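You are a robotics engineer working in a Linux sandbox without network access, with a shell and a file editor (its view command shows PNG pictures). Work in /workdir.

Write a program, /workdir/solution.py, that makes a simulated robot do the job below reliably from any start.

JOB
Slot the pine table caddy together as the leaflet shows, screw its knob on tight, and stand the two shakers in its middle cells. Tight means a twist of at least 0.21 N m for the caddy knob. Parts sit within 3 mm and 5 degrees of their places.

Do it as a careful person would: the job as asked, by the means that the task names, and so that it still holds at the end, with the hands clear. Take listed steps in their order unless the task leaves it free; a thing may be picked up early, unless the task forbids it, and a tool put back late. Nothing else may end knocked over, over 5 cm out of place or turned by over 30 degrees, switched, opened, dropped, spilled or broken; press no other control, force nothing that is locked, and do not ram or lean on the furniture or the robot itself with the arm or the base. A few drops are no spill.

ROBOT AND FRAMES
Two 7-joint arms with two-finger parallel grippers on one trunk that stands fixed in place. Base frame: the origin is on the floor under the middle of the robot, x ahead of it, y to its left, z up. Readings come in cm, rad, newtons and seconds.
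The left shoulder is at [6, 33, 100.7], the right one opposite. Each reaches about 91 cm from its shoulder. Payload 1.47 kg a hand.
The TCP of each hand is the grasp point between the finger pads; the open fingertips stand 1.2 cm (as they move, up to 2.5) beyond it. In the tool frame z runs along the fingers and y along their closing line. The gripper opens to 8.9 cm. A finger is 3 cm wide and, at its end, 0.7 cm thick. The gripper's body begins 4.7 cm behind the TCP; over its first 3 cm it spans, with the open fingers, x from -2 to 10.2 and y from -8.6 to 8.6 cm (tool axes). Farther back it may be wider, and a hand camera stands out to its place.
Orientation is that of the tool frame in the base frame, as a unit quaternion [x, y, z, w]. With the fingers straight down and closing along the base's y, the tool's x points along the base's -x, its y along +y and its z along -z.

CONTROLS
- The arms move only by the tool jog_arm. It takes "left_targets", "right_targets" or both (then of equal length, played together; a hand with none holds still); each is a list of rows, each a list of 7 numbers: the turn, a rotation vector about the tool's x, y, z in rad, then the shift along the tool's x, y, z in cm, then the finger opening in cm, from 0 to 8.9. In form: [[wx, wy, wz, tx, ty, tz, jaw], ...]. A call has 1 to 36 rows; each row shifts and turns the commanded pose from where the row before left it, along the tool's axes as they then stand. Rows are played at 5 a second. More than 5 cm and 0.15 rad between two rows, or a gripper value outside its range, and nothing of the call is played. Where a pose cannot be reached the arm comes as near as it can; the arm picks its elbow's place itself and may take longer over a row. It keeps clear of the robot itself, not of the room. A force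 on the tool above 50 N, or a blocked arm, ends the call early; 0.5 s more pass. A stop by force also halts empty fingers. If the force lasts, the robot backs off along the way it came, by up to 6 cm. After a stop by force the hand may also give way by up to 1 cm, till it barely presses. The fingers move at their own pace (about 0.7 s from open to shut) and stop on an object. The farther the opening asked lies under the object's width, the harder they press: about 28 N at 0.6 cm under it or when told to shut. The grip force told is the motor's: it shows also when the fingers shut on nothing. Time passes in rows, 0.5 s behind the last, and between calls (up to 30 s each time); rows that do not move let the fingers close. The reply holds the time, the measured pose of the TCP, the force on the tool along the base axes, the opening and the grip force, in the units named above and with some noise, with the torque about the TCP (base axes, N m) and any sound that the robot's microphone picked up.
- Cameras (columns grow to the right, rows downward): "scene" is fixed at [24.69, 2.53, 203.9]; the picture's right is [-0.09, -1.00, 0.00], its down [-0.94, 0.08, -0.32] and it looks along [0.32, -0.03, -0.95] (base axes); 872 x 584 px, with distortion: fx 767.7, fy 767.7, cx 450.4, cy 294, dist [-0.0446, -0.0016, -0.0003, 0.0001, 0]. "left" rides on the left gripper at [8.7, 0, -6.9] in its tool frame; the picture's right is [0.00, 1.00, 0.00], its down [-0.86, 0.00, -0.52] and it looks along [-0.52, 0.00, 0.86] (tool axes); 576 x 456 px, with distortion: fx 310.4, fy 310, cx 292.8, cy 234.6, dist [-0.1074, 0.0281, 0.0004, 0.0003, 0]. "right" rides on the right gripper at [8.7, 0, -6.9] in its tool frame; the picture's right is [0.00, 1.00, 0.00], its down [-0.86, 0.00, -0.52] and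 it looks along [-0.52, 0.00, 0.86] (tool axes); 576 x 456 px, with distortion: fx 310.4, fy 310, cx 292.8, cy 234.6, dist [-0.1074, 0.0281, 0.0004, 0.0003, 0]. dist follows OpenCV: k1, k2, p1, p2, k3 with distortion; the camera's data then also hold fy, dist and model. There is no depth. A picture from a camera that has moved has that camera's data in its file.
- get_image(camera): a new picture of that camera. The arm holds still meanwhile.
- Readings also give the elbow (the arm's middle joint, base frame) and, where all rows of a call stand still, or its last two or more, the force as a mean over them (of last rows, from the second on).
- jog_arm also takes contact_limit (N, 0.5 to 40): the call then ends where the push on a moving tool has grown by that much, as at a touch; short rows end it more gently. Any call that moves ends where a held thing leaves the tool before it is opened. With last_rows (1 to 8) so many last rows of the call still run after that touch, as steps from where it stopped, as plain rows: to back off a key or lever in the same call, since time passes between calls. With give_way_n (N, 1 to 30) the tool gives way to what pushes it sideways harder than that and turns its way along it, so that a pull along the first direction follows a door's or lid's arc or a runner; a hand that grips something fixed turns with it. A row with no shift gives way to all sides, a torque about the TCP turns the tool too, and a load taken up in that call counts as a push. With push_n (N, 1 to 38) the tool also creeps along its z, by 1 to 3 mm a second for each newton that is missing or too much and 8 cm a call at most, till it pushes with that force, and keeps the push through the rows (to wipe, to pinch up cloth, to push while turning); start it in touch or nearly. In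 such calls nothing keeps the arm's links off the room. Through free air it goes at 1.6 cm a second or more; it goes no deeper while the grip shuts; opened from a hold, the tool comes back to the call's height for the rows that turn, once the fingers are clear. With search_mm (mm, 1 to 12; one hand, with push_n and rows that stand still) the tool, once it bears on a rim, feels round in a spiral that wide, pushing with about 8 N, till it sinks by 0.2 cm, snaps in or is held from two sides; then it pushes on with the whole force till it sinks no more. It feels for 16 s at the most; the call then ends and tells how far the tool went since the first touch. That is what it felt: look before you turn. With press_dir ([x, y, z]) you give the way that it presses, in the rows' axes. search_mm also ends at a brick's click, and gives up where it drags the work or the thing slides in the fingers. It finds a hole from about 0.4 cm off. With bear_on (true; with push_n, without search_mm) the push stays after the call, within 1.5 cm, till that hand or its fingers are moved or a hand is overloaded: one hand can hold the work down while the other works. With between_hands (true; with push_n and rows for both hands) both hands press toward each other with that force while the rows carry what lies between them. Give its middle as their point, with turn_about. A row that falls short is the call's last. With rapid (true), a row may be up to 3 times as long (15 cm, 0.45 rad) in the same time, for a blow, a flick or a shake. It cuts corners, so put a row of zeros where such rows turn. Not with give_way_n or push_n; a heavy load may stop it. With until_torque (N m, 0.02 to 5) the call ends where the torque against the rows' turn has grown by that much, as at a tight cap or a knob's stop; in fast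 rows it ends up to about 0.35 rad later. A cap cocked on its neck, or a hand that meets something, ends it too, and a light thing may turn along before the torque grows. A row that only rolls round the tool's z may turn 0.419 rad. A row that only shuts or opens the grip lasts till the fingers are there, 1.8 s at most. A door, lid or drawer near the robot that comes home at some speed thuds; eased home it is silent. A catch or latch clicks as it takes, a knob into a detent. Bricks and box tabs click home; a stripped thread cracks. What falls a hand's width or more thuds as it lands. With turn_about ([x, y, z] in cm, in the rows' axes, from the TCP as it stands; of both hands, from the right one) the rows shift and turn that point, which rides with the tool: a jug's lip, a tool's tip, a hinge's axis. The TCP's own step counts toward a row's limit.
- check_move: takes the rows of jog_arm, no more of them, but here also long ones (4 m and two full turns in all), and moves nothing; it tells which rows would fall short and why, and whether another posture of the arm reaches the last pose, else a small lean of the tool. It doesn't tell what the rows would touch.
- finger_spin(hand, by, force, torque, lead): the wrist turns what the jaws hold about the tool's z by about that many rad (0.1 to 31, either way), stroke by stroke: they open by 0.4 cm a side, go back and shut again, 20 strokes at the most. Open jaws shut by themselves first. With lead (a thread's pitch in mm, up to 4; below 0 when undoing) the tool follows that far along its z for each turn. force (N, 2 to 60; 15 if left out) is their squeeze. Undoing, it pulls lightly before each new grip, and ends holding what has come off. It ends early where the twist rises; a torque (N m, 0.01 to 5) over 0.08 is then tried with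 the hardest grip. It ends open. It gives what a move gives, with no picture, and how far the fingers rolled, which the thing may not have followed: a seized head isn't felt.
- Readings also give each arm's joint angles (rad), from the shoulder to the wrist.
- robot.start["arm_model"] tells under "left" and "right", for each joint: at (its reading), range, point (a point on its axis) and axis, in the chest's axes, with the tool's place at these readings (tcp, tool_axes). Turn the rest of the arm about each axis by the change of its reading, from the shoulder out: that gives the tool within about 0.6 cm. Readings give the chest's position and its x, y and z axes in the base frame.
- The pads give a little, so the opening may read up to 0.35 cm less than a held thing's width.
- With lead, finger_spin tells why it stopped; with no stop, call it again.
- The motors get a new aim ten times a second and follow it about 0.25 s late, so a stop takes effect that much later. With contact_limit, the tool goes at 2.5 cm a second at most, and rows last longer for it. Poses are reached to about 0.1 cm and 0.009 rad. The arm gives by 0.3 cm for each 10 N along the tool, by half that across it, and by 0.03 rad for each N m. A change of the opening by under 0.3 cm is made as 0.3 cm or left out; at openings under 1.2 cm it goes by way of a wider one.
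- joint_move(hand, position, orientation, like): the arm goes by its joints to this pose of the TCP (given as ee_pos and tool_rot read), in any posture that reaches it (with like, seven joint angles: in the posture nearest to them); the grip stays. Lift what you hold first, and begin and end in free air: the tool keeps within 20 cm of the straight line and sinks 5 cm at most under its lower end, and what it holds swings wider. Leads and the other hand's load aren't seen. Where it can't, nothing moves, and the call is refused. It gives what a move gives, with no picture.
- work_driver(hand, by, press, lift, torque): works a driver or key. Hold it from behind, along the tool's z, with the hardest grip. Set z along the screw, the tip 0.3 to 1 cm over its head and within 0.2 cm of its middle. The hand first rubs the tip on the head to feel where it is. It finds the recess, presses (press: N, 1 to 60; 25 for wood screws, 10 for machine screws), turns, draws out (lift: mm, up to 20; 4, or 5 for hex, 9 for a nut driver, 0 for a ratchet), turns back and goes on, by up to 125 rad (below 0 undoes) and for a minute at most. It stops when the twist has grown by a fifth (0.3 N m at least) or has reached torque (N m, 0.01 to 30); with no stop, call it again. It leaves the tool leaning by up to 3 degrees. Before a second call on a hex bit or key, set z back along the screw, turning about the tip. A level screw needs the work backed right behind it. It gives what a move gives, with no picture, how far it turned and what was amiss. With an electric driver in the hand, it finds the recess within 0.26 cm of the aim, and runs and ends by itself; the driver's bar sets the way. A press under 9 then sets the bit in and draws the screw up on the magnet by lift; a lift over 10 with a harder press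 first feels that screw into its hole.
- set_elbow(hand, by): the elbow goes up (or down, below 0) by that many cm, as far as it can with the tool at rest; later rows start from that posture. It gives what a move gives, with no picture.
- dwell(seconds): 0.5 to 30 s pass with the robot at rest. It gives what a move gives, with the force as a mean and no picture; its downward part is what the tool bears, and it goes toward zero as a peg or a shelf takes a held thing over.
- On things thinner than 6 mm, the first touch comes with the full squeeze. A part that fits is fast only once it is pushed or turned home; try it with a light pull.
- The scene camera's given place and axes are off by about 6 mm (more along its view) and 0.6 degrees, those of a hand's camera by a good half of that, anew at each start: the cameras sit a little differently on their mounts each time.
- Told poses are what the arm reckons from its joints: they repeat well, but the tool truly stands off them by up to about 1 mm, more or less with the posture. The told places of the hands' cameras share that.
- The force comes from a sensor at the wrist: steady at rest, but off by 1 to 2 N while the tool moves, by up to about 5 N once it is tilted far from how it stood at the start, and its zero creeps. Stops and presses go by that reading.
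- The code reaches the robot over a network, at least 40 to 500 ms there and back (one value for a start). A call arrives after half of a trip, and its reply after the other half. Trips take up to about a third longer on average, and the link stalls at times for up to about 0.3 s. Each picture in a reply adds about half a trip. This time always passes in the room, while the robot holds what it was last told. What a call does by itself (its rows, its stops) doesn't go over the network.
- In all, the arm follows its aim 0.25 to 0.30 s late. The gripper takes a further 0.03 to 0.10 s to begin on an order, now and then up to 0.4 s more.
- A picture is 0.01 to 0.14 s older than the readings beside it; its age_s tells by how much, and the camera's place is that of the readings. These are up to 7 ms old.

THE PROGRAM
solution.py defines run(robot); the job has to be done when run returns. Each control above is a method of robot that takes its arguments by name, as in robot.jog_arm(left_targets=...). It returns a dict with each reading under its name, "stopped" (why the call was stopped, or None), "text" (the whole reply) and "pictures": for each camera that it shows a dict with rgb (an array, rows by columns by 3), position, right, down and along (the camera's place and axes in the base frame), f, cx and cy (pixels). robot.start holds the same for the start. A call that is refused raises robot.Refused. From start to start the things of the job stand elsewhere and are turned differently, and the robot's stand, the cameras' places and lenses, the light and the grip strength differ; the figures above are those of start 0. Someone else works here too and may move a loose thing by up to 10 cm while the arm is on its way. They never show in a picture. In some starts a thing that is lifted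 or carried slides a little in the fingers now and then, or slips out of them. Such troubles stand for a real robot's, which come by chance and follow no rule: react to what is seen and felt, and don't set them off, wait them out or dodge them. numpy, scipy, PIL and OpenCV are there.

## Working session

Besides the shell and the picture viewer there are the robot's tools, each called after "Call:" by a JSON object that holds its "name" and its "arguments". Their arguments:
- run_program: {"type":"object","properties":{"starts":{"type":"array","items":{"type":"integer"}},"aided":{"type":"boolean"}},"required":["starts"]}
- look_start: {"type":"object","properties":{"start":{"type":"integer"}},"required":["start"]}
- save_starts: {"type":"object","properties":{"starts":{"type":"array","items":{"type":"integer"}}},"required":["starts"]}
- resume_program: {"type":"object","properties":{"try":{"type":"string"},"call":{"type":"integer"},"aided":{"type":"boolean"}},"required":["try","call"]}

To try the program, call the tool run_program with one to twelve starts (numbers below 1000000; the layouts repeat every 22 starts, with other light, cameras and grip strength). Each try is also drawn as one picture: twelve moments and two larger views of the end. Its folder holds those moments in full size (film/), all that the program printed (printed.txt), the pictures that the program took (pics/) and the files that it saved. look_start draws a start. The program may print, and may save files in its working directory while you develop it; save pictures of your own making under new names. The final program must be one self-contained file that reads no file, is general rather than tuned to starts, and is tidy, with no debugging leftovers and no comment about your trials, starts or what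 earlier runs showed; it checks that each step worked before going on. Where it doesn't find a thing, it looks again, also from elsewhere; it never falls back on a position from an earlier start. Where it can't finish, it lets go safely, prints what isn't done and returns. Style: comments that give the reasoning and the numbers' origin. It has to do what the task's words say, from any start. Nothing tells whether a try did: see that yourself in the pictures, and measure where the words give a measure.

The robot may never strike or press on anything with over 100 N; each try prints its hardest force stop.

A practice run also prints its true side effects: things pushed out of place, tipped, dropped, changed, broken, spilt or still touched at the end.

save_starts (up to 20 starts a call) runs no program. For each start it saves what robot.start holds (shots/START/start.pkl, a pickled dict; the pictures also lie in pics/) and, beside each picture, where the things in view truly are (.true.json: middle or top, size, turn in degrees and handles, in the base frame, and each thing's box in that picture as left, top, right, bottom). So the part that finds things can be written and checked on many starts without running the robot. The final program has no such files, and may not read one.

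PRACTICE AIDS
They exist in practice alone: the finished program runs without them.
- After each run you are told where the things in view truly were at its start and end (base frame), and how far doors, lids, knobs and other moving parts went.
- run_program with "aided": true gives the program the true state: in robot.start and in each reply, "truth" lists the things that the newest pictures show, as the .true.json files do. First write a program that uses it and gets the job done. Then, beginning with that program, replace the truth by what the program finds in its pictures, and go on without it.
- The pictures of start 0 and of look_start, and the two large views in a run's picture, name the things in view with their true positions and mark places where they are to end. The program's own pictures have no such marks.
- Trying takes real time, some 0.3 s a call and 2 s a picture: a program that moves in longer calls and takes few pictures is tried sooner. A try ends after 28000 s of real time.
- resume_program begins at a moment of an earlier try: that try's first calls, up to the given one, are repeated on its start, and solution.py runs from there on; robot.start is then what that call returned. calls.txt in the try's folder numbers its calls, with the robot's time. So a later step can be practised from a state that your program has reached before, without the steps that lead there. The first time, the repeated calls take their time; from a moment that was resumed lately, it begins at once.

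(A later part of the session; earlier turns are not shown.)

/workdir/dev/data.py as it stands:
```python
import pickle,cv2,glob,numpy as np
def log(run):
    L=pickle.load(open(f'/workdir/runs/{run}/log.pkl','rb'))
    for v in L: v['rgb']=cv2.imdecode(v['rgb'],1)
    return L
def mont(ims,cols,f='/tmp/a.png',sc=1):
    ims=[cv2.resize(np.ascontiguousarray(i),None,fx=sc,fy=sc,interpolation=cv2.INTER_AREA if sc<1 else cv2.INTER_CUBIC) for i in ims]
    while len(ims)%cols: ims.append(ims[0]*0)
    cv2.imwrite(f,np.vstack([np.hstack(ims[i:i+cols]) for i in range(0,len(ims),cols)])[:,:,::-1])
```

Call:
{"name": "run_program", "arguments": {"starts": [44,45,47,48,50,51,52,55,57,62,64,65], "aided": true}}

```text
start 44: the program ran to its end; ended at 698 s after 259 calls; force stops 0; side effects: none; picture: runs/018_start44/film.png
truly, at the start (base frame, cm): caddy floor middle [73.5, 6.7, 79.7], turned -21.0 degrees; side rail middle [70.1, 30.4, 78.0], turned -1.0 degrees; side rail middle [70.0, 24.4, 78.0], turned -1.0 degrees; cross board middle [75.0, -13.1, 78.2], turned -1.0 degrees; cross board middle [74.9, -18.3, 78.2], turned -1.0 degrees; cross board middle [74.8, -23.5, 78.2], turned -1.0 degrees; cross board middle [74.7, -28.7, 78.2], turned -1.0 degrees; middle rail middle [70.2, 36.4, 78.8], turned -1.0 degrees; salt shaker middle [58.6, -11.6, 79.5], turned 143.0 degrees; pepper shaker middle [70.2, -37.5, 78.3], turned 163.0 degrees; caddy knob middle [52.9, 15.2, 75.5], turned 176.0 degrees
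truly, at the end (base frame, cm): caddy floor middle [62.0, 5.9, 79.7], turned -94.0 degrees; side rail middle [63.0, 24.7, 77.0], turned -7.0 degrees; side rail middle [62.9, 21.8, 78.0], turned -7.0 degrees; cross board middle [75.0, -13.1, 78.2], turned -1.0 degrees; cross board middle [74.9, -18.3, 78.2], turned -1.0 degrees; cross board middle [74.8, -23.5, 78.2], turned -1.0 degrees; cross board middle [74.7, -28.7, 78.2], turned -1.0 degrees; middle rail middle [64.3, 34.1, 78.8], turned -7.0 degrees; salt shaker middle [58.6, -11.6, 79.5], turned 143.0 degrees; pepper shaker middle [70.2, -37.5, 78.3], turned 163.0 degrees; caddy knob middle [59.8, -42.0, 74.9], turned 111.0 degrees; long board rack middle [63.6, 28.1, 75.7], turned -97.0 degrees
0 INJECT [2, 9]
66 slot in side rail 1: the side rail slipped out of the fingers
118 slot in side rail 1: the side rail is out of reach
195 slot in side rail 1: the side rail is out of reach
250 slot in side rail 1: the side rail is out of reach
253 slot in side rail 1: the side rail is out of reach
255 slot in side rail 1: the side rail is out of reach
257 slot in side rail 1: the side rail is out of reach
259 Not done: slot in side rail 1; slot in side rail 2; slot in cross board 1; slot in cross board 2; slot in cross board 3; slot in cross board 4; slot in the middle rail; put the knob on the post; screw the knob tight; stand shaker 1 in its cell; stand shaker 2 in its cell
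time 697.9 calls 260

start 45: the program ran to its end; ended at 950 s after 421 calls; force stops 0; side effects: none; picture: runs/018_start45/film.png
truly, at the start (base frame, cm): caddy floor middle [71.9, 3.8, 79.7], turned 85.0 degrees; side rail middle [69.5, 27.6, 78.0], turned 0.0 degrees; side rail middle [69.6, 21.6, 78.0], turned 0.0 degrees; cross board middle [75.4, -15.7, 78.2], turned 0.0 degrees; cross board middle [75.4, -20.9, 78.2], turned 0.0 degrees; cross board middle [75.5, -26.1, 78.2], turned 0.0 degrees; cross board middle [75.5, -31.3, 78.2], turned 0.0 degrees; middle rail middle [69.5, 33.6, 78.8], turned 0.0 degrees; salt shaker middle [63.3, -14.8, 79.5], turned 9.0 degrees; pepper shaker middle [68.2, -43.0, 75.4], turned -152.0 degrees; caddy knob middle [50.6, -10.6, 74.9], turned -158.0 degrees
truly, at the end (base frame, cm): caddy floor middle [62.9, 6.3, 79.7], turned 90.0 degrees; side rail middle [69.8, 6.3, 77.9], turned -90.0 degrees; side rail middle [56.1, 6.4, 77.9], turned -90.0 degrees; cross board middle [63.0, 16.5, 79.1], turned 0.0 degrees; cross board middle [63.0, 9.7, 79.1], turned 0.0 degrees; cross board middle [62.9, 2.9, 79.1], turned 0.0 degrees; cross board middle [62.9, -3.8, 79.1], turned 0.0 degrees; middle rail middle [63.0, 6.4, 79.7], turned -90.0 degrees; salt shaker middle [66.5, 6.3, 80.9], turned 21.0 degrees; pepper shaker middle [59.5, 6.3, 80.9], turned -32.0 degrees; caddy knob middle [62.9, 6.3, 86.9], turned -92.0 degrees; long board rack middle [69.5, 27.6, 75.7], turned -89.0 degrees; short board rack middle [75.5, -23.5, 75.7], turned -90.0 degrees
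0 INJECT [4]
96 slot in cross board 1: the cross board slipped out of the fingers
342 stand shaker 1 in its cell: the shaker doesn't sit in its place
421 The caddy is done.
time 950.2 calls 422

start 47: the program ran to its end; ended at 2653 s after 901 calls; force stops 0; side effects: none; picture: runs/018_start47/film.png
truly, at the start (base frame, cm): caddy floor middle [74.1, -0.4, 79.7], turned -90.0 degrees; side rail middle [69.1, 25.6, 78.0], turned 0.0 degrees; side rail middle [69.1, 19.6, 78.0], turned 0.0 degrees; cross board middle [74.6, -17.8, 78.2], turned 0.0 degrees; cross board middle [74.6, -23.0, 78.2], turned 0.0 degrees; cross board middle [74.6, -28.2, 78.2], turned 0.0 degrees; cross board middle [74.6, -33.4, 78.2], turned 0.0 degrees; middle rail middle [69.1, 31.6, 78.8], turned 0.0 degrees; salt shaker middle [60.1, -12.6, 79.5], turned 130.0 degrees; pepper shaker middle [56.0, -35.5, 79.5], turned 107.0 degrees; caddy knob middle [57.7, -27.0, 76.1], turned -4.0 degrees
truly, at the end (base frame, cm): caddy floor middle [61.5, 4.3, 79.7], turned -91.0 degrees; side rail middle [68.3, 4.1, 77.9], turned -90.0 degrees; side rail middle [54.7, 4.4, 77.9], turned -91.0 degrees; cross board middle [61.6, 14.5, 79.1], turned -1.0 degrees; cross board middle [61.5, 7.7, 79.1], turned -1.0 degrees; cross board middle [61.4, 0.9, 79.1], turned -1.0 degrees; cross board middle [61.4, -5.9, 79.1], turned -1.0 degrees; middle rail middle [61.5, 4.3, 79.7], turned -91.0 degrees; salt shaker middle [70.9, 16.7, 77.8], turned -125.0 degrees; pepper shaker middle [65.1, 4.3, 80.9], turned 85.0 degrees; caddy knob middle [61.5, 4.3, 86.9], turned -51.0 degrees; long board rack middle [69.1, 25.6, 75.7], turned -90.0 degrees; short board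 rack middle [74.6, -25.1, 75.7], turned -92.0 degrees
0 INJECT [8, 9, 12]
192 slot in the middle rail: the middle rail slipped out of the fingers
247 put the knob on the post: the knob slipped out of the fingers
378 stand shaker 2 in its cell: the shaker slipped out of the fingers
450 stand shaker 2 in its cell: there is no way to put the shaker aside
511 stand shaker 2 in its cell: the shaker couldn't be taken
651 stand shaker 2 in its cell: the shaker couldn't be taken
791 stand shaker 2 in its cell: the shaker couldn't be taken
876 stand shaker 2 in its cell: there is no way to put the shaker aside
899 stand shaker 2 in its cell: there is no way to put the shaker aside
901 Not done: stand shaker 2 in its cell
time 2653.2 calls 902

start 48: the program ran to its end; ended at 720 s after 404 calls; force stops 0; side effects: none; picture: runs/018_start48/film.png
truly, at the start (base frame, cm): caddy floor middle [72.8, 7.3, 79.7], turned -90.0 degrees; side rail middle [67.7, 33.2, 78.0], turned 0.0 degrees; side rail middle [67.7, 27.2, 78.0], turned 0.0 degrees; cross board middle [73.3, -10.1, 78.2], turned 0.0 degrees; cross board middle [73.3, -15.3, 78.2], turned 0.0 degrees; cross board middle [73.3, -20.5, 78.2], turned 0.0 degrees; cross board middle [73.3, -25.7, 78.2], turned 0.0 degrees; middle rail middle [67.7, 39.2, 78.8], turned 0.0 degrees; salt shaker middle [58.7, -3.4, 79.5], turned 159.0 degrees; pepper shaker middle [58.9, -26.8, 79.5], turned -164.0 degrees; caddy knob middle [55.9, 11.9, 76.1], turned 155.0 degrees; green cutting board middle [67.8, 7.2, 74.1], turned -90.0 degrees; long board rack middle [67.7, 33.2, 75.7], turned -90.0 degrees
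truly, at the end (base frame, cm): caddy floor middle [60.5, 8.2, 79.7], turned -90.0 degrees; side rail middle [67.3, 8.3, 77.9], turned -89.0 degrees; side rail middle [53.7, 8.2, 77.9], turned -89.0 degrees; cross board middle [60.4, 18.5, 79.1], turned 0.0 degrees; cross board middle [60.5, 11.7, 79.1], turned 0.0 degrees; cross board middle [60.6, 4.9, 79.1], turned 0.0 degrees; cross board middle [60.6, -1.9, 79.1], turned 0.0 degrees; middle rail middle [60.5, 8.2, 79.7], turned -90.0 degrees; salt shaker middle [55.8, -12.2, 79.5], turned 139.0 degrees; pepper shaker middle [58.9, -26.8, 79.5], turned -164.0 degrees; caddy knob middle [60.5, 8.2, 87.5], turned 64.0 degrees; long board rack middle [67.7, 33.3, 75.7], turned -90.0 degrees
0 INJECT [6]
160 slot in cross board 3: the cross board slipped out of the fingers
256 put the knob on the post: the left hand didn't arrive: it fell short
294 screw the knob tight: the knob isn't on its post
311 screw the knob tight: the knob isn't on its post
328 screw the knob tight: the knob isn't on its post
345 screw the knob tight: the knob isn't on its post
362 screw the knob tight: the knob isn't on its post
381 screw the knob tight: the knob isn't on its post
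398 screw the knob tight: the knob isn't on its post
404 Not done: screw the knob tight; stand shaker 1 in its cell; stand shaker 2 in its cell
time 720.2 calls 405

start 50: the program ran to its end; ended at 1282 s after 379 calls; force stops 0; side effects: caddy handle on the floor; picture: runs/018_start50/film.png
truly, at the start (base frame, cm): caddy floor middle [70.5, 6.8, 79.7], turned -9.0 degrees; side rail middle [69.0, 35.0, 78.0], turned 0.0 degrees; side rail middle [69.0, 29.0, 78.0], turned 0.0 degrees; cross board middle [74.5, -8.4, 78.2], turned 0.0 degrees; cross board middle [74.5, -13.6, 78.2], turned 0.0 degrees; cross board middle [74.5, -18.8, 78.2], turned 0.0 degrees; cross board middle [74.5, -24.0, 78.2], turned 0.0 degrees; middle rail middle [69.0, 41.0, 78.8], turned 0.0 degrees; salt shaker middle [59.0, -11.0, 79.5], turned -90.0 degrees; pepper shaker middle [66.4, -30.2, 78.3], turned 167.0 degrees; caddy knob middle [52.3, 1.9, 75.5], turned -178.0 degrees
truly, at the end (base frame, cm): caddy floor middle [61.8, 8.6, 79.7], turned -90.0 degrees; side rail middle [68.6, 8.6, 77.9], turned -90.0 degrees; side rail middle [55.0, 8.6, 77.9], turned 90.0 degrees; cross board middle [61.8, 18.8, 79.1], turned 0.0 degrees; cross board middle [61.8, 12.0, 79.1], turned 0.0 degrees; cross board middle [61.8, 5.2, 79.1], turned 0.0 degrees; cross board middle [61.8, -1.6, 79.1], turned 0.0 degrees; middle rail middle [61.7, 8.6, 79.7], turned -90.0 degrees; salt shaker middle [59.0, -11.0, 79.5], turned -90.0 degrees; pepper shaker middle [66.4, -30.2, 78.3], turned 167.0 degrees; long board rack middle [69.1, 34.7, 75.7], turned -89.0 degrees
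0 INJECT [3, 9]
87 slot in side rail 2: the side rail slipped out of the fingers
253 put the knob on the post: the knob slipped out of the fingers
276 put the knob on the post: the knob is nowhere to be seen
296 put the knob on the post: the knob is nowhere to be seen
316 put the knob on the post: the knob is nowhere to be seen
337 put the knob on the post: the knob is nowhere to be seen
357 put the knob on the post: the knob is nowhere to be seen
377 put the knob on the post: the knob is nowhere to be seen
379 Not done: put the knob on the post; screw the knob tight; stand shaker 1 in its cell; stand shaker 2 in its cell
time 1281.6 calls 380

start 51: the program ran to its end; ended at 883 s after 460 calls; force stops 0; side effects: none; picture: runs/018_start51/film.png
truly, at the start (base frame, cm): caddy floor middle [71.7, 13.5, 79.7], turned -2.0 degrees; side rail middle [69.8, 35.3, 78.0], turned 0.0 degrees; side rail middle [69.8, 29.3, 78.0], turned 0.0 degrees; cross board middle [75.5, -8.0, 78.2], turned 0.0 degrees; cross board middle [75.6, -13.2, 78.2], turned 0.0 degrees; cross board middle [75.6, -18.4, 78.2], turned 0.0 degrees; cross board middle [75.6, -23.6, 78.2], turned 0.0 degrees; middle rail middle [69.8, 41.3, 78.8], turned 0.0 degrees; salt shaker middle [59.2, -5.8, 79.5], turned -11.0 degrees; pepper shaker middle [62.4, -18.9, 79.5], turned 83.0 degrees; caddy knob middle [62.3, -24.9, 76.1], turned -60.0 degrees
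truly, at the end (base frame, cm): caddy floor middle [62.7, 11.1, 79.7], turned -90.0 degrees; side rail middle [69.6, 11.1, 77.9], turned -90.0 degrees; side rail middle [56.0, 11.1, 77.9], turned -90.0 degrees; cross board middle [62.7, 21.3, 79.1], turned 0.0 degrees; cross board middle [62.7, 14.5, 79.1], turned 0.0 degrees; cross board middle [62.8, 7.7, 79.1], turned 0.0 degrees; cross board middle [62.8, 0.9, 79.1], turned 0.0 degrees; middle rail middle [62.8, 11.1, 79.7], turned -90.0 degrees; salt shaker middle [59.2, 11.1, 80.9], turned 40.0 degrees; pepper shaker middle [66.3, 11.2, 80.9], turned -162.0 degrees; caddy knob middle [62.7, 11.1, 86.9], turned -142.0 degrees; long board rack middle [69.8, 35.3, 75.7], turned -90.0 degrees
0 INJECT [7, 9, 11]
161 slot in cross board 4: the cross board slipped out of the fingers
255 put the knob on the post: the knob slipped out of the fingers
387 stand shaker 1 in its cell: the shaker slipped out of the fingers
460 The caddy is done.
time 882.8 calls 461

start 52: the program ran to its end; ended at 728 s after 269 calls; force stops 0; side effects: none; picture: runs/018_start52/film.png
truly, at the start (base frame, cm): caddy floor middle [74.2, -0.1, 79.7], turned -91.0 degrees; side rail middle [69.7, 26.0, 78.0], turned -1.0 degrees; side rail middle [69.6, 20.0, 78.0], turned -1.0 degrees; cross board middle [74.4, -17.5, 78.2], turned -1.0 degrees; cross board middle [74.3, -22.7, 78.2], turned -1.0 degrees; cross board middle [74.2, -27.9, 78.2], turned -1.0 degrees; cross board middle [74.1, -33.1, 78.2], turned -1.0 degrees; middle rail middle [69.8, 32.0, 78.8], turned -1.0 degrees; salt shaker middle [58.8, -19.8, 79.5], turned -91.0 degrees; pepper shaker middle [61.7, -40.7, 78.3], turned -105.0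 degrees; caddy knob middle [54.0, -6.5, 76.1], turned 84.0 degrees
truly, at the end (base frame, cm): caddy floor middle [62.0, 4.6, 79.7], turned -92.0 degrees; side rail middle [68.7, 4.4, 77.9], turned -91.0 degrees; side rail middle [55.1, 4.8, 77.9], turned -91.0 degrees; cross board middle [62.2, 14.8, 79.1], turned -2.0 degrees; cross board middle [73.9, -20.0, 77.2], turned -1.0 degrees; cross board middle [74.2, -27.9, 78.2], turned -1.0 degrees; cross board middle [74.1, -33.1, 78.2], turned -1.0 degrees; middle rail middle [69.8, 32.0, 78.8], turned -1.0 degrees; salt shaker middle [58.8, -19.8, 79.5], turned -91.0 degrees; pepper shaker middle [61.7, -40.7, 78.3], turned -105.0 degrees; caddy knob middle [68.3, 40.5, 74.9], turned 180.0 degrees; long board rack middle [69.7, 26.0, 75.7], turned -91.0 degrees; short board rack middle [74.2, -25.3, 75.7], turned -91.0 degrees
0 INJECT [5, 9]
141 slot in cross board 2: the cross board slipped out of the fingers
164 slot in cross board 2: the cross board is nowhere to be seen
185 slot in cross board 2: the cross board is nowhere to be seen
205 slot in cross board 2: the cross board is nowhere to be seen
225 slot in cross board 2: the cross board is nowhere to be seen
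246 slot in cross board 2: the cross board is nowhere to be seen
267 slot in cross board 2: the cross board is nowhere to be seen
269 Not done: slot in cross board 2; slot in cross board 3; slot in cross board 4; slot in the middle rail; put the knob on the post; screw the knob tight; stand shaker 1 in its cell; stand shaker 2 in its cell
time 727.9 calls 270

start 55: the program ran to its end; ended at 186 s after 80 calls; force stops 0; side effects: none; picture: runs/018_start55/film.png
truly, at the start (base frame, cm): caddy floor middle [68.3, 11.6, 79.7], turned 177.0 degrees; side rail middle [69.2, 32.4, 78.0], turned 0.0 degrees; side rail middle [69.2, 26.4, 78.0], turned 0.0 degrees; cross board middle [74.9, -11.0, 78.2], turned 0.0 degrees; cross board middle [75.0, -16.2, 78.2], turned 0.0 degrees; cross board middle [75.0, -21.4, 78.2], turned 0.0 degrees; cross board middle [75.0, -26.6, 78.2], turned 0.0 degrees; middle rail middle [69.2, 38.4, 78.8], turned 0.0 degrees; salt shaker middle [62.2, -7.5, 79.5], turned -170.0 degrees; pepper shaker middle [63.9, -32.4, 78.3], turned 50.0 degrees; caddy knob middle [56.6, -29.9, 75.5], turned -119.0 degrees
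truly, at the end (base frame, cm): caddy floor middle [68.0, 7.2, 79.7], turned 90.0 degrees; side rail middle [69.3, 32.4, 78.0], turned 1.0 degrees; side rail middle [69.3, 26.4, 78.0], turned 0.0 degrees; cross board middle [74.9, -11.0, 78.2], turned 0.0 degrees; cross board middle [75.0, -16.2, 78.2], turned 0.0 degrees; cross board middle [75.0, -21.4, 78.2], turned 0.0 degrees; cross board middle [75.0, -26.6, 78.2], turned 0.0 degrees; middle rail middle [69.2, 38.4, 78.8], turned 0.0 degrees; pepper shaker middle [63.9, -32.4, 78.3], turned 50.0 degrees; caddy knob middle [56.7, -29.9, 75.5], turned -114.0 degrees; long board rack middle [69.2, 32.4, 75.7], turned -90.0 degrees
0 INJECT [3]
31 lay the caddy floor ready: the caddy floor slipped out of the fingers
68 slot in side rail 1: the caddy isn't where it was
69 slot in side rail 1: there is no free way for the right hand
70 slot in side rail 1: there is no free way for the right hand
70 slot in side rail 1: there is no free way for the right hand
70 slot in side rail 1: there is no free way for the right hand
70 slot in side rail 1: there is no free way for the right hand
70 slot in side rail 1: there is no free way for the right hand
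80 Not done: slot in side rail 1; slot in side rail 2; slot in cross board 1; slot in cross board 2; slot in cross board 3; slot in cross board 4; slot in the middle rail; put the knob on the post; screw the knob tight; stand shaker 1 in its cell; stand shaker 2 in its cell
time 186.3 calls 81

start 57: the program ran to its end; ended at 1396 s after 624 calls; force stops 0; side effects: none; picture: runs/018_start57/film.png
truly, at the start (base frame, cm): caddy floor middle [73.4, 9.3, 79.7], turned -91.0 degrees; side rail middle [68.9, 35.4, 78.0], turned -1.0 degrees; side rail middle [68.8, 29.4, 78.0], turned -1.0 degrees; cross board middle [73.5, -8.1, 78.2], turned -1.0 degrees; cross board middle [73.4, -13.3, 78.2], turned -1.0 degrees; cross board middle [73.3, -18.5, 78.2], turned -1.0 degrees; cross board middle [73.2, -23.7, 78.2], turned -1.0 degrees; middle rail middle [69.1, 41.4, 78.8], turned -1.0 degrees; salt shaker middle [58.0, 5.4, 79.5], turned 166.0 degrees; pepper shaker middle [57.7, -24.9, 79.5], turned 37.0 degrees; caddy knob middle [54.9, -3.8, 76.1], turned 107.0 degrees
truly, at the end (base frame, cm): caddy floor middle [67.5, 8.2, 79.7], turned -92.0 degrees; side rail middle [74.3, 8.0, 77.9], turned -92.0 degrees; side rail middle [60.7, 8.4, 77.9], turned -92.0 degrees; cross board middle [67.8, 18.4, 79.1], turned -2.0 degrees; cross board middle [67.6, 11.6, 79.1], turned -2.0 degrees; cross board middle [67.4, 4.8, 79.1], turned 178.0 degrees; cross board middle [67.1, -2.0, 79.1], turned -2.0 degrees; middle rail middle [67.4, 8.2, 79.7], turned -92.0 degrees; salt shaker middle [63.9, 8.3, 80.9], turned 148.0 degrees; pepper shaker middle [71.0, 8.0, 80.9], turned 95.0 degrees; caddy knob middle [67.5, 8.2, 86.9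], turned -113.0 degrees; long board rack middle [68.9, 35.4, 75.7], turned -91.0 degrees
0 INJECT [6]
86 slot in side rail 1: the side rail slipped out of the fingers
133 slot in side rail 1: the side rail couldn't be taken
172 slot in side rail 1: the side rail couldn't be taken
305 slot in cross board 3: the cross board slipped out of the fingers
543 stand shaker 2 in its cell: the shaker slipped out of the fingers
624 The caddy is done.
time 1395.5 calls 625

start 62: the program ran to its end; ended at 1252 s after 519 calls; force stops 0; side effects: none; picture: runs/018_start62/film.png
truly, at the start (base frame, cm): caddy floor middle [65.3, 3.2, 79.7], turned -1.0 degrees; side rail middle [71.1, 34.1, 78.0], turned -2.0 degrees; side rail middle [70.9, 28.1, 78.0], turned -2.0 degrees; cross board middle [75.0, -9.5, 78.2], turned -2.0 degrees; cross board middle [74.8, -14.7, 78.2], turned -2.0 degrees; cross board middle [74.6, -19.9, 78.2], turned -2.0 degrees; cross board middle [74.4, -25.1, 78.2], turned -2.0 degrees; middle rail middle [71.3, 40.1, 78.8], turned -2.0 degrees; salt shaker middle [59.4, -11.5, 79.5], turned -92.0 degrees; pepper shaker middle [54.1, -20.5, 79.5], turned -145.0 degrees; caddy knob middle [61.9, -26.9, 76.1], turned 9.0 degrees
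truly, at the end (base frame, cm): caddy floor middle [62.9, 8.2, 79.7], turned 88.0 degrees; side rail middle [69.7, 8.0, 77.9], turned -92.0 degrees; side rail middle [56.1, 8.5, 77.9], turned -92.0 degrees; cross board middle [62.6, -1.9, 79.1], turned -2.0 degrees; cross board middle [62.8, 4.9, 79.1], turned -2.0 degrees; cross board middle [63.0, 11.7, 79.1], turned -2.0 degrees; cross board middle [63.3, 18.5, 79.1], turned -2.0 degrees; middle rail middle [63.0, 8.3, 79.7], turned -92.0 degrees; salt shaker middle [59.4, -11.5, 79.5], turned -92.0 degrees; pepper shaker middle [54.1, -20.3, 79.5], turned -146.0 degrees; caddy knob middle [59.0, 16.5, 79.7], turned 40.0 degrees; long board rack middle [71.1, 34.1, 75.7], turned -92.0 degrees
0 INJECT [9]
206 put the knob on the post: the knob slipped out of the fingers
256 put the knob on the post: the knob couldn't be taken
357 put the knob on the post: the knob slipped out of the fingers
434 put the knob on the post: the knob is nowhere to be seen
452 put the knob on the post: the knob is nowhere to be seen
471 put the knob on the post: the knob is nowhere to be seen
517 put the knob on the post: there is no way to put the knob aside
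519 Not done: put the knob on the post; screw the knob tight; stand shaker 1 in its cell; stand shaker 2 in its cell
time 1252.3 calls 520

start 64: the program ran to its end; ended at 693 s after 340 calls; force stops 0; side effects: none; picture: runs/018_start64/film.png
truly, at the start (base frame, cm): caddy floor middle [65.5, 9.0, 79.7], turned -12.0 degrees; side rail middle [69.2, 34.8, 78.0], turned 0.0 degrees; side rail middle [69.2, 28.8, 78.0], turned 0.0 degrees; cross board middle [74.5, -8.6, 78.2], turned 0.0 degrees; cross board middle [74.4, -13.8, 78.2], turned 0.0 degrees; cross board middle [74.4, -19.0, 78.2], turned 0.0 degrees; cross board middle [74.4, -24.2, 78.2], turned 0.0 degrees; middle rail middle [69.2, 40.8, 78.8], turned 0.0 degrees; salt shaker middle [61.4, -11.3, 79.5], turned -94.0 degrees; pepper shaker middle [53.3, -25.7, 79.5], turned -125.0 degrees; caddy knob middle [56.7, 25.0, 76.1], turned 0.0 degrees; long board rack middle [69.2, 34.8, 75.7], turned -90.0 degrees
truly, at the end (base frame, cm): caddy floor middle [61.8, 8.3, 79.7], turned -92.0 degrees; side rail middle [68.6, 8.2, 77.9], turned -92.0 degrees; side rail middle [55.0, 8.5, 77.9], turned -92.0 degrees; cross board middle [62.1, 18.5, 79.1], turned -1.0 degrees; cross board middle [61.9, 11.7, 79.1], turned -1.0 degrees; cross board middle [61.7, 4.9, 79.1], turned -1.0 degrees; cross board middle [61.5, -1.9, 79.1], turned -1.0 degrees; middle rail middle [61.8, 8.3, 79.7], turned -92.0 degrees; salt shaker middle [58.3, 8.3, 80.9], turned -134.0 degrees; pepper shaker middle [65.3, 8.2, 80.9], turned -89.0 degrees; caddy knob middle [61.8, 8.3, 86.9], turned -94.0 degrees; long board rack middle [69.2, 34.8, 75.7], turned -90.0 degrees
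0 INJECT []
340 The caddy is done.
time 693.0 calls 341

start 65: the program ran to its end; ended at 680 s after 375 calls; force stops 0; side effects: none; picture: runs/018_start65/film.png
truly, at the start (base frame, cm): caddy floor middle [74.4, 9.9, 79.7], turned 6.0 degrees; side rail middle [68.3, 35.5, 78.0], turned 0.0 degrees; side rail middle [68.3, 29.5, 78.0], turned 0.0 degrees; cross board middle [73.6, -7.9, 78.2], turned 0.0 degrees; cross board middle [73.6, -13.1, 78.2], turned 0.0 degrees; cross board middle [73.6, -18.3, 78.2], turned 0.0 degrees; cross board middle [73.6, -23.5, 78.2], turned 0.0 degrees; middle rail middle [68.3, 41.5, 78.8], turned 0.0 degrees; salt shaker middle [59.3, -3.9, 79.5], turned 171.0 degrees; pepper shaker middle [57.1, -25.8, 79.5], turned 12.0 degrees; caddy knob middle [53.0, -20.0, 76.1], turned 174.0 degrees; green cutting board middle [68.2, 9.5, 74.1], turned -90.0 degrees; long board rack middle [68.3, 35.5, 75.7], turned -90.0 degrees; short board rack middle [73.6, -15.7, 75.7], turned -90.0 degrees
truly, at the end (base frame, cm): caddy floor middle [61.2, 8.4, 79.7], turned -90.0 degrees; side rail middle [68.0, 8.5, 77.9], turned -90.0 degrees; side rail middle [54.4, 8.4, 77.9], turned -90.0 degrees; cross board middle [61.3, 18.7, 79.1], turned 0.0 degrees; cross board middle [61.3, 11.9, 79.1], turned 0.0 degrees; cross board middle [61.3, 5.1, 79.1], turned 0.0 degrees; cross board middle [61.2, -1.7, 79.1], turned 0.0 degrees; middle rail middle [61.3, 8.5, 79.7], turned -90.0 degrees; salt shaker middle [57.8, 8.4, 80.9], turned 176.0 degrees; pepper shaker middle [64.8, 8.4, 80.9], turned 21.0 degrees; caddy knob middle [61.2, 8.4, 86.9], turned -107.0 degrees; long board rack middle [68.3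, 35.5, 75.7], turned -90.0 degrees
0 INJECT []
375 The caddy is done.
time 680.0 calls 376
```

```bash
cd /workdir
cat dev/tr.sh; cat dev/replay.py; dev/tr.sh 018_start55 22 72 | cut -c1-170
```

```text
#!/bin/bash
# dev/tr.sh RUN from to
awk -v a=$2 -v b=$3 '$1>=a && $1<=b' /workdir/runs/$1*/trace.txt | grep -v ' pic ' | sed -E 's/ [a-z_>]*>([a-z_]+>[a-z_]+>[a-z_]+) / \1 /; s/ jog//; s/>go>move//; s/the force on the tool changed.*/F/; s/\{.contact_limit.: ([0-9]+)\}/c\1/; s/ Tz [-0-9.]+//; s/([0-9]\.[0-9])[0-9]/\1/g' | cut -c1-190
"""exec this; job,R=replay('016_start0',upto) runs the *current or logged* program on logged replies till call `upto` is asked for"""
import sys,glob,pickle,os,time
os.environ['OMP_NUM_THREADS']=os.environ['OPENBLAS_NUM_THREADS']='1'
sys.path.insert(0,'/workdir/dev')
from data import mont
class Stop(BaseException): pass
class Rep:
    class Refused(Exception): pass
    def __init__(s,run,upto):
        s.L=pickle.load(open(glob.glob(f'/workdir/runs/{run}/log.pkl')[0],'rb')); s.n=0; s.upto=upto; s.start=s.un(s.L[0][2]); s.truth={}
    def un(s,d):
        import cv2
        d=dict(d); d['pictures']={k:dict(p,rgb=cv2.imdecode(p['rgb'],1)) for k,p in d['pictures'].items()}; return d
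    def __getattr__(s,name):
        def call(**k):
            if s.n+1>=min(s.upto,len(s.L)) or s.L[s.n+1][0]!=name:
                f=sys._getframe(); s.stack={}
                while f: s.stack.setdefault(f.f_code.co_name,dict(f.f_locals)); f=f.f_back
                print('stop at',s.n+1,name); raise Stop
            s.n+=1; r=s.L[s.n][2]
            if isinstance(r,str): raise s.Refused(r)
            if name=='get_image': s.seen=r.get('truth')
            return s.un(r)
        return call
def load(run=None):
    if run: exec(compile(open(f'/workdir/runs/{run}/solution.py').read().split('# ---- DEV')[0],'sol','exec'),globals())
    else:
        for f in sorted(glob.glob('/workdir/src/[1-9]*.py')): exec(compile(open(f).read(),f,'exec'),globals())
    np.set_printoptions(precision=2,suppress=True,linewidth=170); cv2.setNumThreads(1)
def replay(run,upto,hook=None):
    R=Rep(run,upto); job=Job(R)
    if hook: hook(job,R)
    try:
        for st in job.steps():
            if not job.attempt(*st): break
    except Stop: pass
    return job,R
def overlay(V,bodies,others=(),sc=1.5):
    im=cv2.resize(V.rgb.astype('u1'),None,fx=sc,fy=sc,interpolation=cv2.INTER_CUBIC)
    e=Edges(V,bodies,others,4); a=e.agreement()
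    for (u,v),x in zip(e.uv,a): cv2.circle(im,(int(((u+.5)*sc-.5)*16),int(((v+.5)*sc-.5)*16)),14,(0,0,255) if x>.4 else (255,0,255),-1,cv2.LINE_AA,4)
    return im
def true(R,name,near=None,n=None):
    n=n or R.n
    while n>0:
        r=R.L[n][2]
        if R.L[n][0]=='get_image':
            ts=r.get('truth') or []; ts=ts if isinstance(ts,list) else sum([v if isinstance(v,list) else v.get('things',[]) for v in ts.values()],[])
            ts=[t for t in ts if name in t['name']]
            if ts: return min(ts,key=lambda t:0 if near is None else norm(np.array(t['centre'])-near))
        n-=1
def bodies_of(s): return [s.mat,s.floor,s.long_rack,s.short_rack,*s.boards,s.knob,*s.shakers]
def state(RUN,upto):
    """job (current src code) in the state the logged program had when it asked for call `upto`; cached"""
    f=f'/tmp/st_{RUN}_{upto}.pkl'
    if not os.path.exists(f):
        load(RUN); job,R=replay(RUN,upto); B=bodies_of(job.scene); par=B+[a.pinch for a in job.arms]
        pickle.dump(([(b.world().t,b.world().R,par.index(b.parent) if b.parent else None,b.home and (b.home.t,b.home.R),b.play,b.tipped,b in job.scene.known) for b in B],[(a.mount.t,a.mount.R,a.pinch.t,a.pinch.R,a.held and B.index(a.held),a.jaw) for a in job.arms],job.site and (job.site.world().t,job.site.world().R)),open(f,'wb'))
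    load(); R=Rep(RUN,99999); job=Job(R); R.n=upto-1; B=bodies_of(job.scene); par=B+[a.pinch for a in job.arms]; bs,arms,site=pickle.load(open(f,'rb')); sync(job,R,upto-1)
    for a,(t,Rm,pt,pR,h,jaw) in zip(job.arms,arms): a.mount.put(Frame(t,Rm)); a.pinch.t,a.pinch.R=pt,pR; a.held=h and B[h]; a.jaw=a.jaw_sent=jaw; a.taken_at=a.tool.world()
    for b,(t,Rm,p,home,play,tip,kn) in zip(B,bs): b.put(Frame(t,Rm),None if p is None else par[p]); b.home=home and Frame(*home); b.play=play; b.tipped=tip
    job.scene.known=[b for b,x in zip(B,bs) if x[-1]]
    if site: job.site=Body('site',CADDY,*site)
    return job,R
def sync(job,R,n):
    while R.L[n][0]=='get_image' or isinstance(R.L[n][2],str): n-=1
    for a in job.arms: a.read(R.L[n][2])
def view_at(job,R,n):
    sync(job,R,n); R.n=n-1; return job.arms[R.L[n][1]['camera']=='right'].look()
def pics(R,a,b): return [(n,R.L[n][1]['camera'][0]) for n in range(a,min(b,len(R.L))) if R.L[n][0]=='get_image']
22 t48 == find the parts True
23 t62 r _attempt>place_floor>set_down>take>withdraw>travel>_play2  p 50.1 -49.0 100.7 g 8.8 F -0.1 0.5 0.4 q -0.5 -0.2 0.2 2.2 0.0 0.8 -0.0 
24 t65 l _attempt>place_floor>set_down>take>travel>_play2  p 68.0 11.4 89.7 g 8.8 F 0.1 0.2 -0.2 q 0.2 0.6 0.1 1.4 -0.2 0.9 0.7 
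26 t67 l _attempt>place_floor>set_down>take>close_on>_play2  p 68.0 11.4 89.6 g 2.9 F 0.0 0.3 -0.5 q 0.2 0.6 0.1 1.4 -0.2 0.9 0.7 
27 t72 l _attempt>place_floor>set_down>take>close_on>move>_play2 c6 p 68.0 11.5 82.2 g 2.9 F 0.3 0.2 -0.2 q 0.2 0.6 0.1 1.5 -0.2 0.8 0.7 
28 t73 l _attempt>place_floor>set_down>take>close_on>set_jaw>_play2  p 68.0 11.5 82.2 g 0.5 F 0.2 0.2 0.0 q 0.2 0.6 0.1 1.5 -0.2 0.8 0.7 
29 t74 l _attempt>place_floor>set_down>take>_play2  p 68.0 11.5 84.6 g 0.5 F 0.2 0.3 -3.5 q 0.2 0.6 0.1 1.5 -0.2 0.8 0.7 
30 t76 l _attempt>place_floor>set_down>travel>_play2  p 67.7 11.4 92.4 g 0.0 F 0.2 0.1 -0.6 q 0.2 0.5 0.1 1.4 -0.2 1.0 0.6 STOP stopped in row 7 (left hand): the held thi
31 t78 dwe r _attempt>place_floor>set_down>travel>_play2  p 50.1 -49.0 100.7 g 8.8 F -0.7 0.1 0.0 q -0.5 -0.2 0.2 2.2 0.0 0.8 -0.0 
31 t78 PRINT lay the caddy floor ready: the caddy floor slipped out of the fingers
32 t80 l _attempt>let_go_of_all>move>_play2  p 67.7 11.5 97.8 g 1.4 F -0.1 0.3 -0.5 q 0.2 0.5 0.1 1.3 -0.2 1.1 0.6 
33 t81 l _attempt>let_go_of_all>set_jaw>_play2  p 67.7 11.5 97.8 g 8.8 F 0.0 0.4 -0.5 q 0.2 0.5 0.1 1.3 -0.2 1.1 0.6 
34 t84 l _attempt>take_stock>overview>travel>_play2  p 56.2 25.3 107.3 g 8.8 F 0.7 0.5 -1.3 q 0.1 -0.2 0.0 2.2 -0.1 0.6 0.2 
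36 t87 r _attempt>take_stock>overview>travel>_play2  p 56.5 -15.6 107.3 g 8.8 F -0.3 0.1 0.5 q -0.3 -0.2 0.6 2.1 -0.0 0.6 0.4 
38 t90 l _attempt>take_stock>locate>overview>travel>_play2  p 52.9 11.3 97.4 g 8.8 F 0.7 0.7 -1.1 q 0.0 -0.1 0.3 2.3 -0.4 0.4 0.8 
40 t92 l _attempt>take_stock>locate>overview>travel>_play2  p 66.0 11.5 97.3 g 8.8 F 0.6 0.8 -1.3 q 0.0 0.2 0.3 1.8 -0.5 0.5 0.7 
42 t97 r _attempt>place_floor>set_down>take>withdraw>travel>_play2  p 49.9 -49.0 100.7 g 8.8 F -0.2 0.4 0.2 q -0.5 -0.2 0.1 2.2 0.0 0.8 -0.0 
43 t99 l _attempt>place_floor>set_down>take>travel>_play2  p 68.2 11.6 89.6 g 8.8 F 0.1 0.2 -0.5 q 0.1 0.6 0.3 1.4 -0.3 0.9 0.8 
45 t101 l _attempt>place_floor>set_down>take>close_on>_play2  p 68.2 11.6 89.6 g 2.9 F 0.3 0.2 -0.3 q 0.1 0.6 0.3 1.4 -0.3 0.9 0.8 
46 t105 l _attempt>place_floor>set_down>take>close_on>move>_play2 c6 p 68.1 11.5 82.1 g 2.9 F 0.0 0.3 -0.3 q 0.1 0.7 0.2 1.5 -0.4 0.8 0.8 
47 t107 l _attempt>place_floor>set_down>take>close_on>set_jaw>_play2  p 68.1 11.5 82.1 g 0.5 F 0.1 0.3 -0.2 q 0.1 0.7 0.2 1.5 -0.4 0.8 0.8 
48 t108 l _attempt>place_floor>set_down>take>_play2  p 68.1 11.6 84.6 g 0.5 F 0.0 0.2 -3.3 q 0.1 0.6 0.3 1.5 -0.3 0.8 0.8 
49 t114 l _attempt>place_floor>set_down>travel>_play2  p 61.8 9.5 92.2 g 0.5 F 0.0 0.5 -3.6 q -0.2 0.5 0.7 1.6 -0.2 0.9 -0.7 
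50 t116 l _attempt>place_floor>set_down>travel>_play2  p 61.7 9.5 84.0 g 0.5 F 0.2 0.4 -3.7 q -0.2 0.6 0.6 1.7 -0.3 0.8 -0.6 
52 t117 l _attempt>place_floor>set_down>_play2  p 61.8 9.4 83.7 g 0.5 F 0.1 0.4 -3.8 q -0.2 0.6 0.6 1.7 -0.3 0.7 -0.6 
53 t119 l _attempt>place_floor>set_down>feel>move>_play2 c4 p 61.7 9.4 82.1 g 0.5 F 0.1 0.4 -2.8 q -0.2 0.6 0.6 1.7 -0.3 0.7 -0.6 STOP stopped in row 7 (left hand): the f
54 t122 l _attempt>place_floor>set_down>release>move>_play2  p 61.7 9.4 89.7 g 3.0 F 0.0 0.4 -0.7 q -0.2 0.5 0.7 1.7 -0.3 0.9 -0.6 
55 t123 l _attempt>place_floor>set_down>release>set_jaw>_play2  p 61.7 9.4 89.7 g 8.8 F -0.1 0.3 -0.7 q -0.2 0.5 0.7 1.7 -0.3 0.9 -0.6 
56 t123 == lay the caddy floor ready True
57 t127 l _attempt>place_side_rail>place_board>fit_in>take>travel>_play2  p 69.1 32.4 85.2 g 8.8 F -0.1 0.3 -0.4 q -0.2 0.5 0.3 1.6 -0.2 0.7 0.1 
59 t129 l _attempt>place_side_rail>place_board>fit_in>take>close_on>_play2  p 69.1 32.3 85.2 g 3.1 F 0.1 0.2 -0.6 q -0.2 0.5 0.3 1.6 -0.2 0.7 0.1 
60 t132 l _attempt>place_side_rail>place_board>fit_in>take>close_on>move>_play2 c6 p 69.2 32.2 80.2 g 3.1 F 0.1 0.4 -0.6 q -0.2 0.6 0.3 1.7 -0.3 0.6 0.2 
61 t133 l _attempt>place_side_rail>place_board>fit_in>take>close_on>set_jaw>_play2  p 69.2 32.2 80.2 g 0.7 F 0.1 0.2 -0.6 q -0.2 0.6 0.3 1.7 -0.3 0.6 0.2 
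62 t135 l _attempt>place_side_rail>place_board>fit_in>take>_play2  p 69.1 32.3 82.7 g 0.7 F 0.0 0.3 -1.0 q -0.2 0.6 0.3 1.7 -0.2 0.7 0.2 
63 t140 l _attempt>place_side_rail>place_board>fit_in>travel>_play2  p 68.5 9.3 87.9 g 0.7 F 0.5 0.5 -0.9 q -0.1 0.8 0.7 1.2 -0.3 1.1 -1.0 
64 t142 l _attempt>place_side_rail>place_board>fit_in>travel>_play2  p 68.5 9.3 83.4 g 0.7 F -0.1 0.5 -0.8 q -0.1 0.9 0.6 1.2 -0.4 1.0 -1.0 
65 t145 joi r travel>swing_over>swing_to  p 56.7 1.3 94.3 g 8.8 F -0.8 0.0 0.3 q 0.5 0.4 0.0 2.3 0.0 -0.8 -0.0 
66 t146 r _attempt>place_side_rail>place_board>fit_in>post_watcher>travel>_play2  p 56.6 1.3 84.3 g 8.8 F -0.5 0.4 0.0 q 0.5 0.7 0.0 2.2 0.0 -1.0 -0.0 
68 t146 PRINT slot in side rail 1: the caddy isn't where it was
69 t152 l _attempt>take_stock>overview>withdraw>travel>_play2  p 69.2 32.3 91.7 g 0.7 F 0.1 0.4 -0.8 q -0.2 0.4 0.3 1.6 -0.2 0.9 0.1 
69 t152 PRINT slot in side rail 1: there is no free way for the right hand
70 t155 l _attempt>take_stock>overview>withdraw>travel>_play2  p 69.1 32.2 91.7 g 0.7 F 0.1 0.3 -1.1 q -0.3 0.4 0.3 1.6 -0.2 0.8 0.1 
70 t155 PRINT slot in side rail 1: there is no free way for the right hand
70 t155 PRINT slot in side rail 1: there is no free way for the right hand
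70 t155 PRINT slot in side rail 1: there is no free way for the right hand
70 t155 PRINT slot in side rail 1: there is no free way for the right hand
70 t155 PRINT slot in side rail 1: there is no free way for the right hand
70 t155 == slot in side rail 1 False
71 t166 l finish>travel>_play2  p 69.2 32.2 83.7 g 0.7 F 0.3 0.3 -1.0 q -0.2 0.5 0.3 1.6 -0.2 0.7 0.2 
72 t170 l finish>feel>move>_play2 c5 p 69.2 32.2 81.0 g 0.7 F 0.1 0.3 -1.0 q -0.2 0.6 0.3 1.6 -0.3 0.6 0.2 STOP stopped in row 13 (left hand): the force on the to
```

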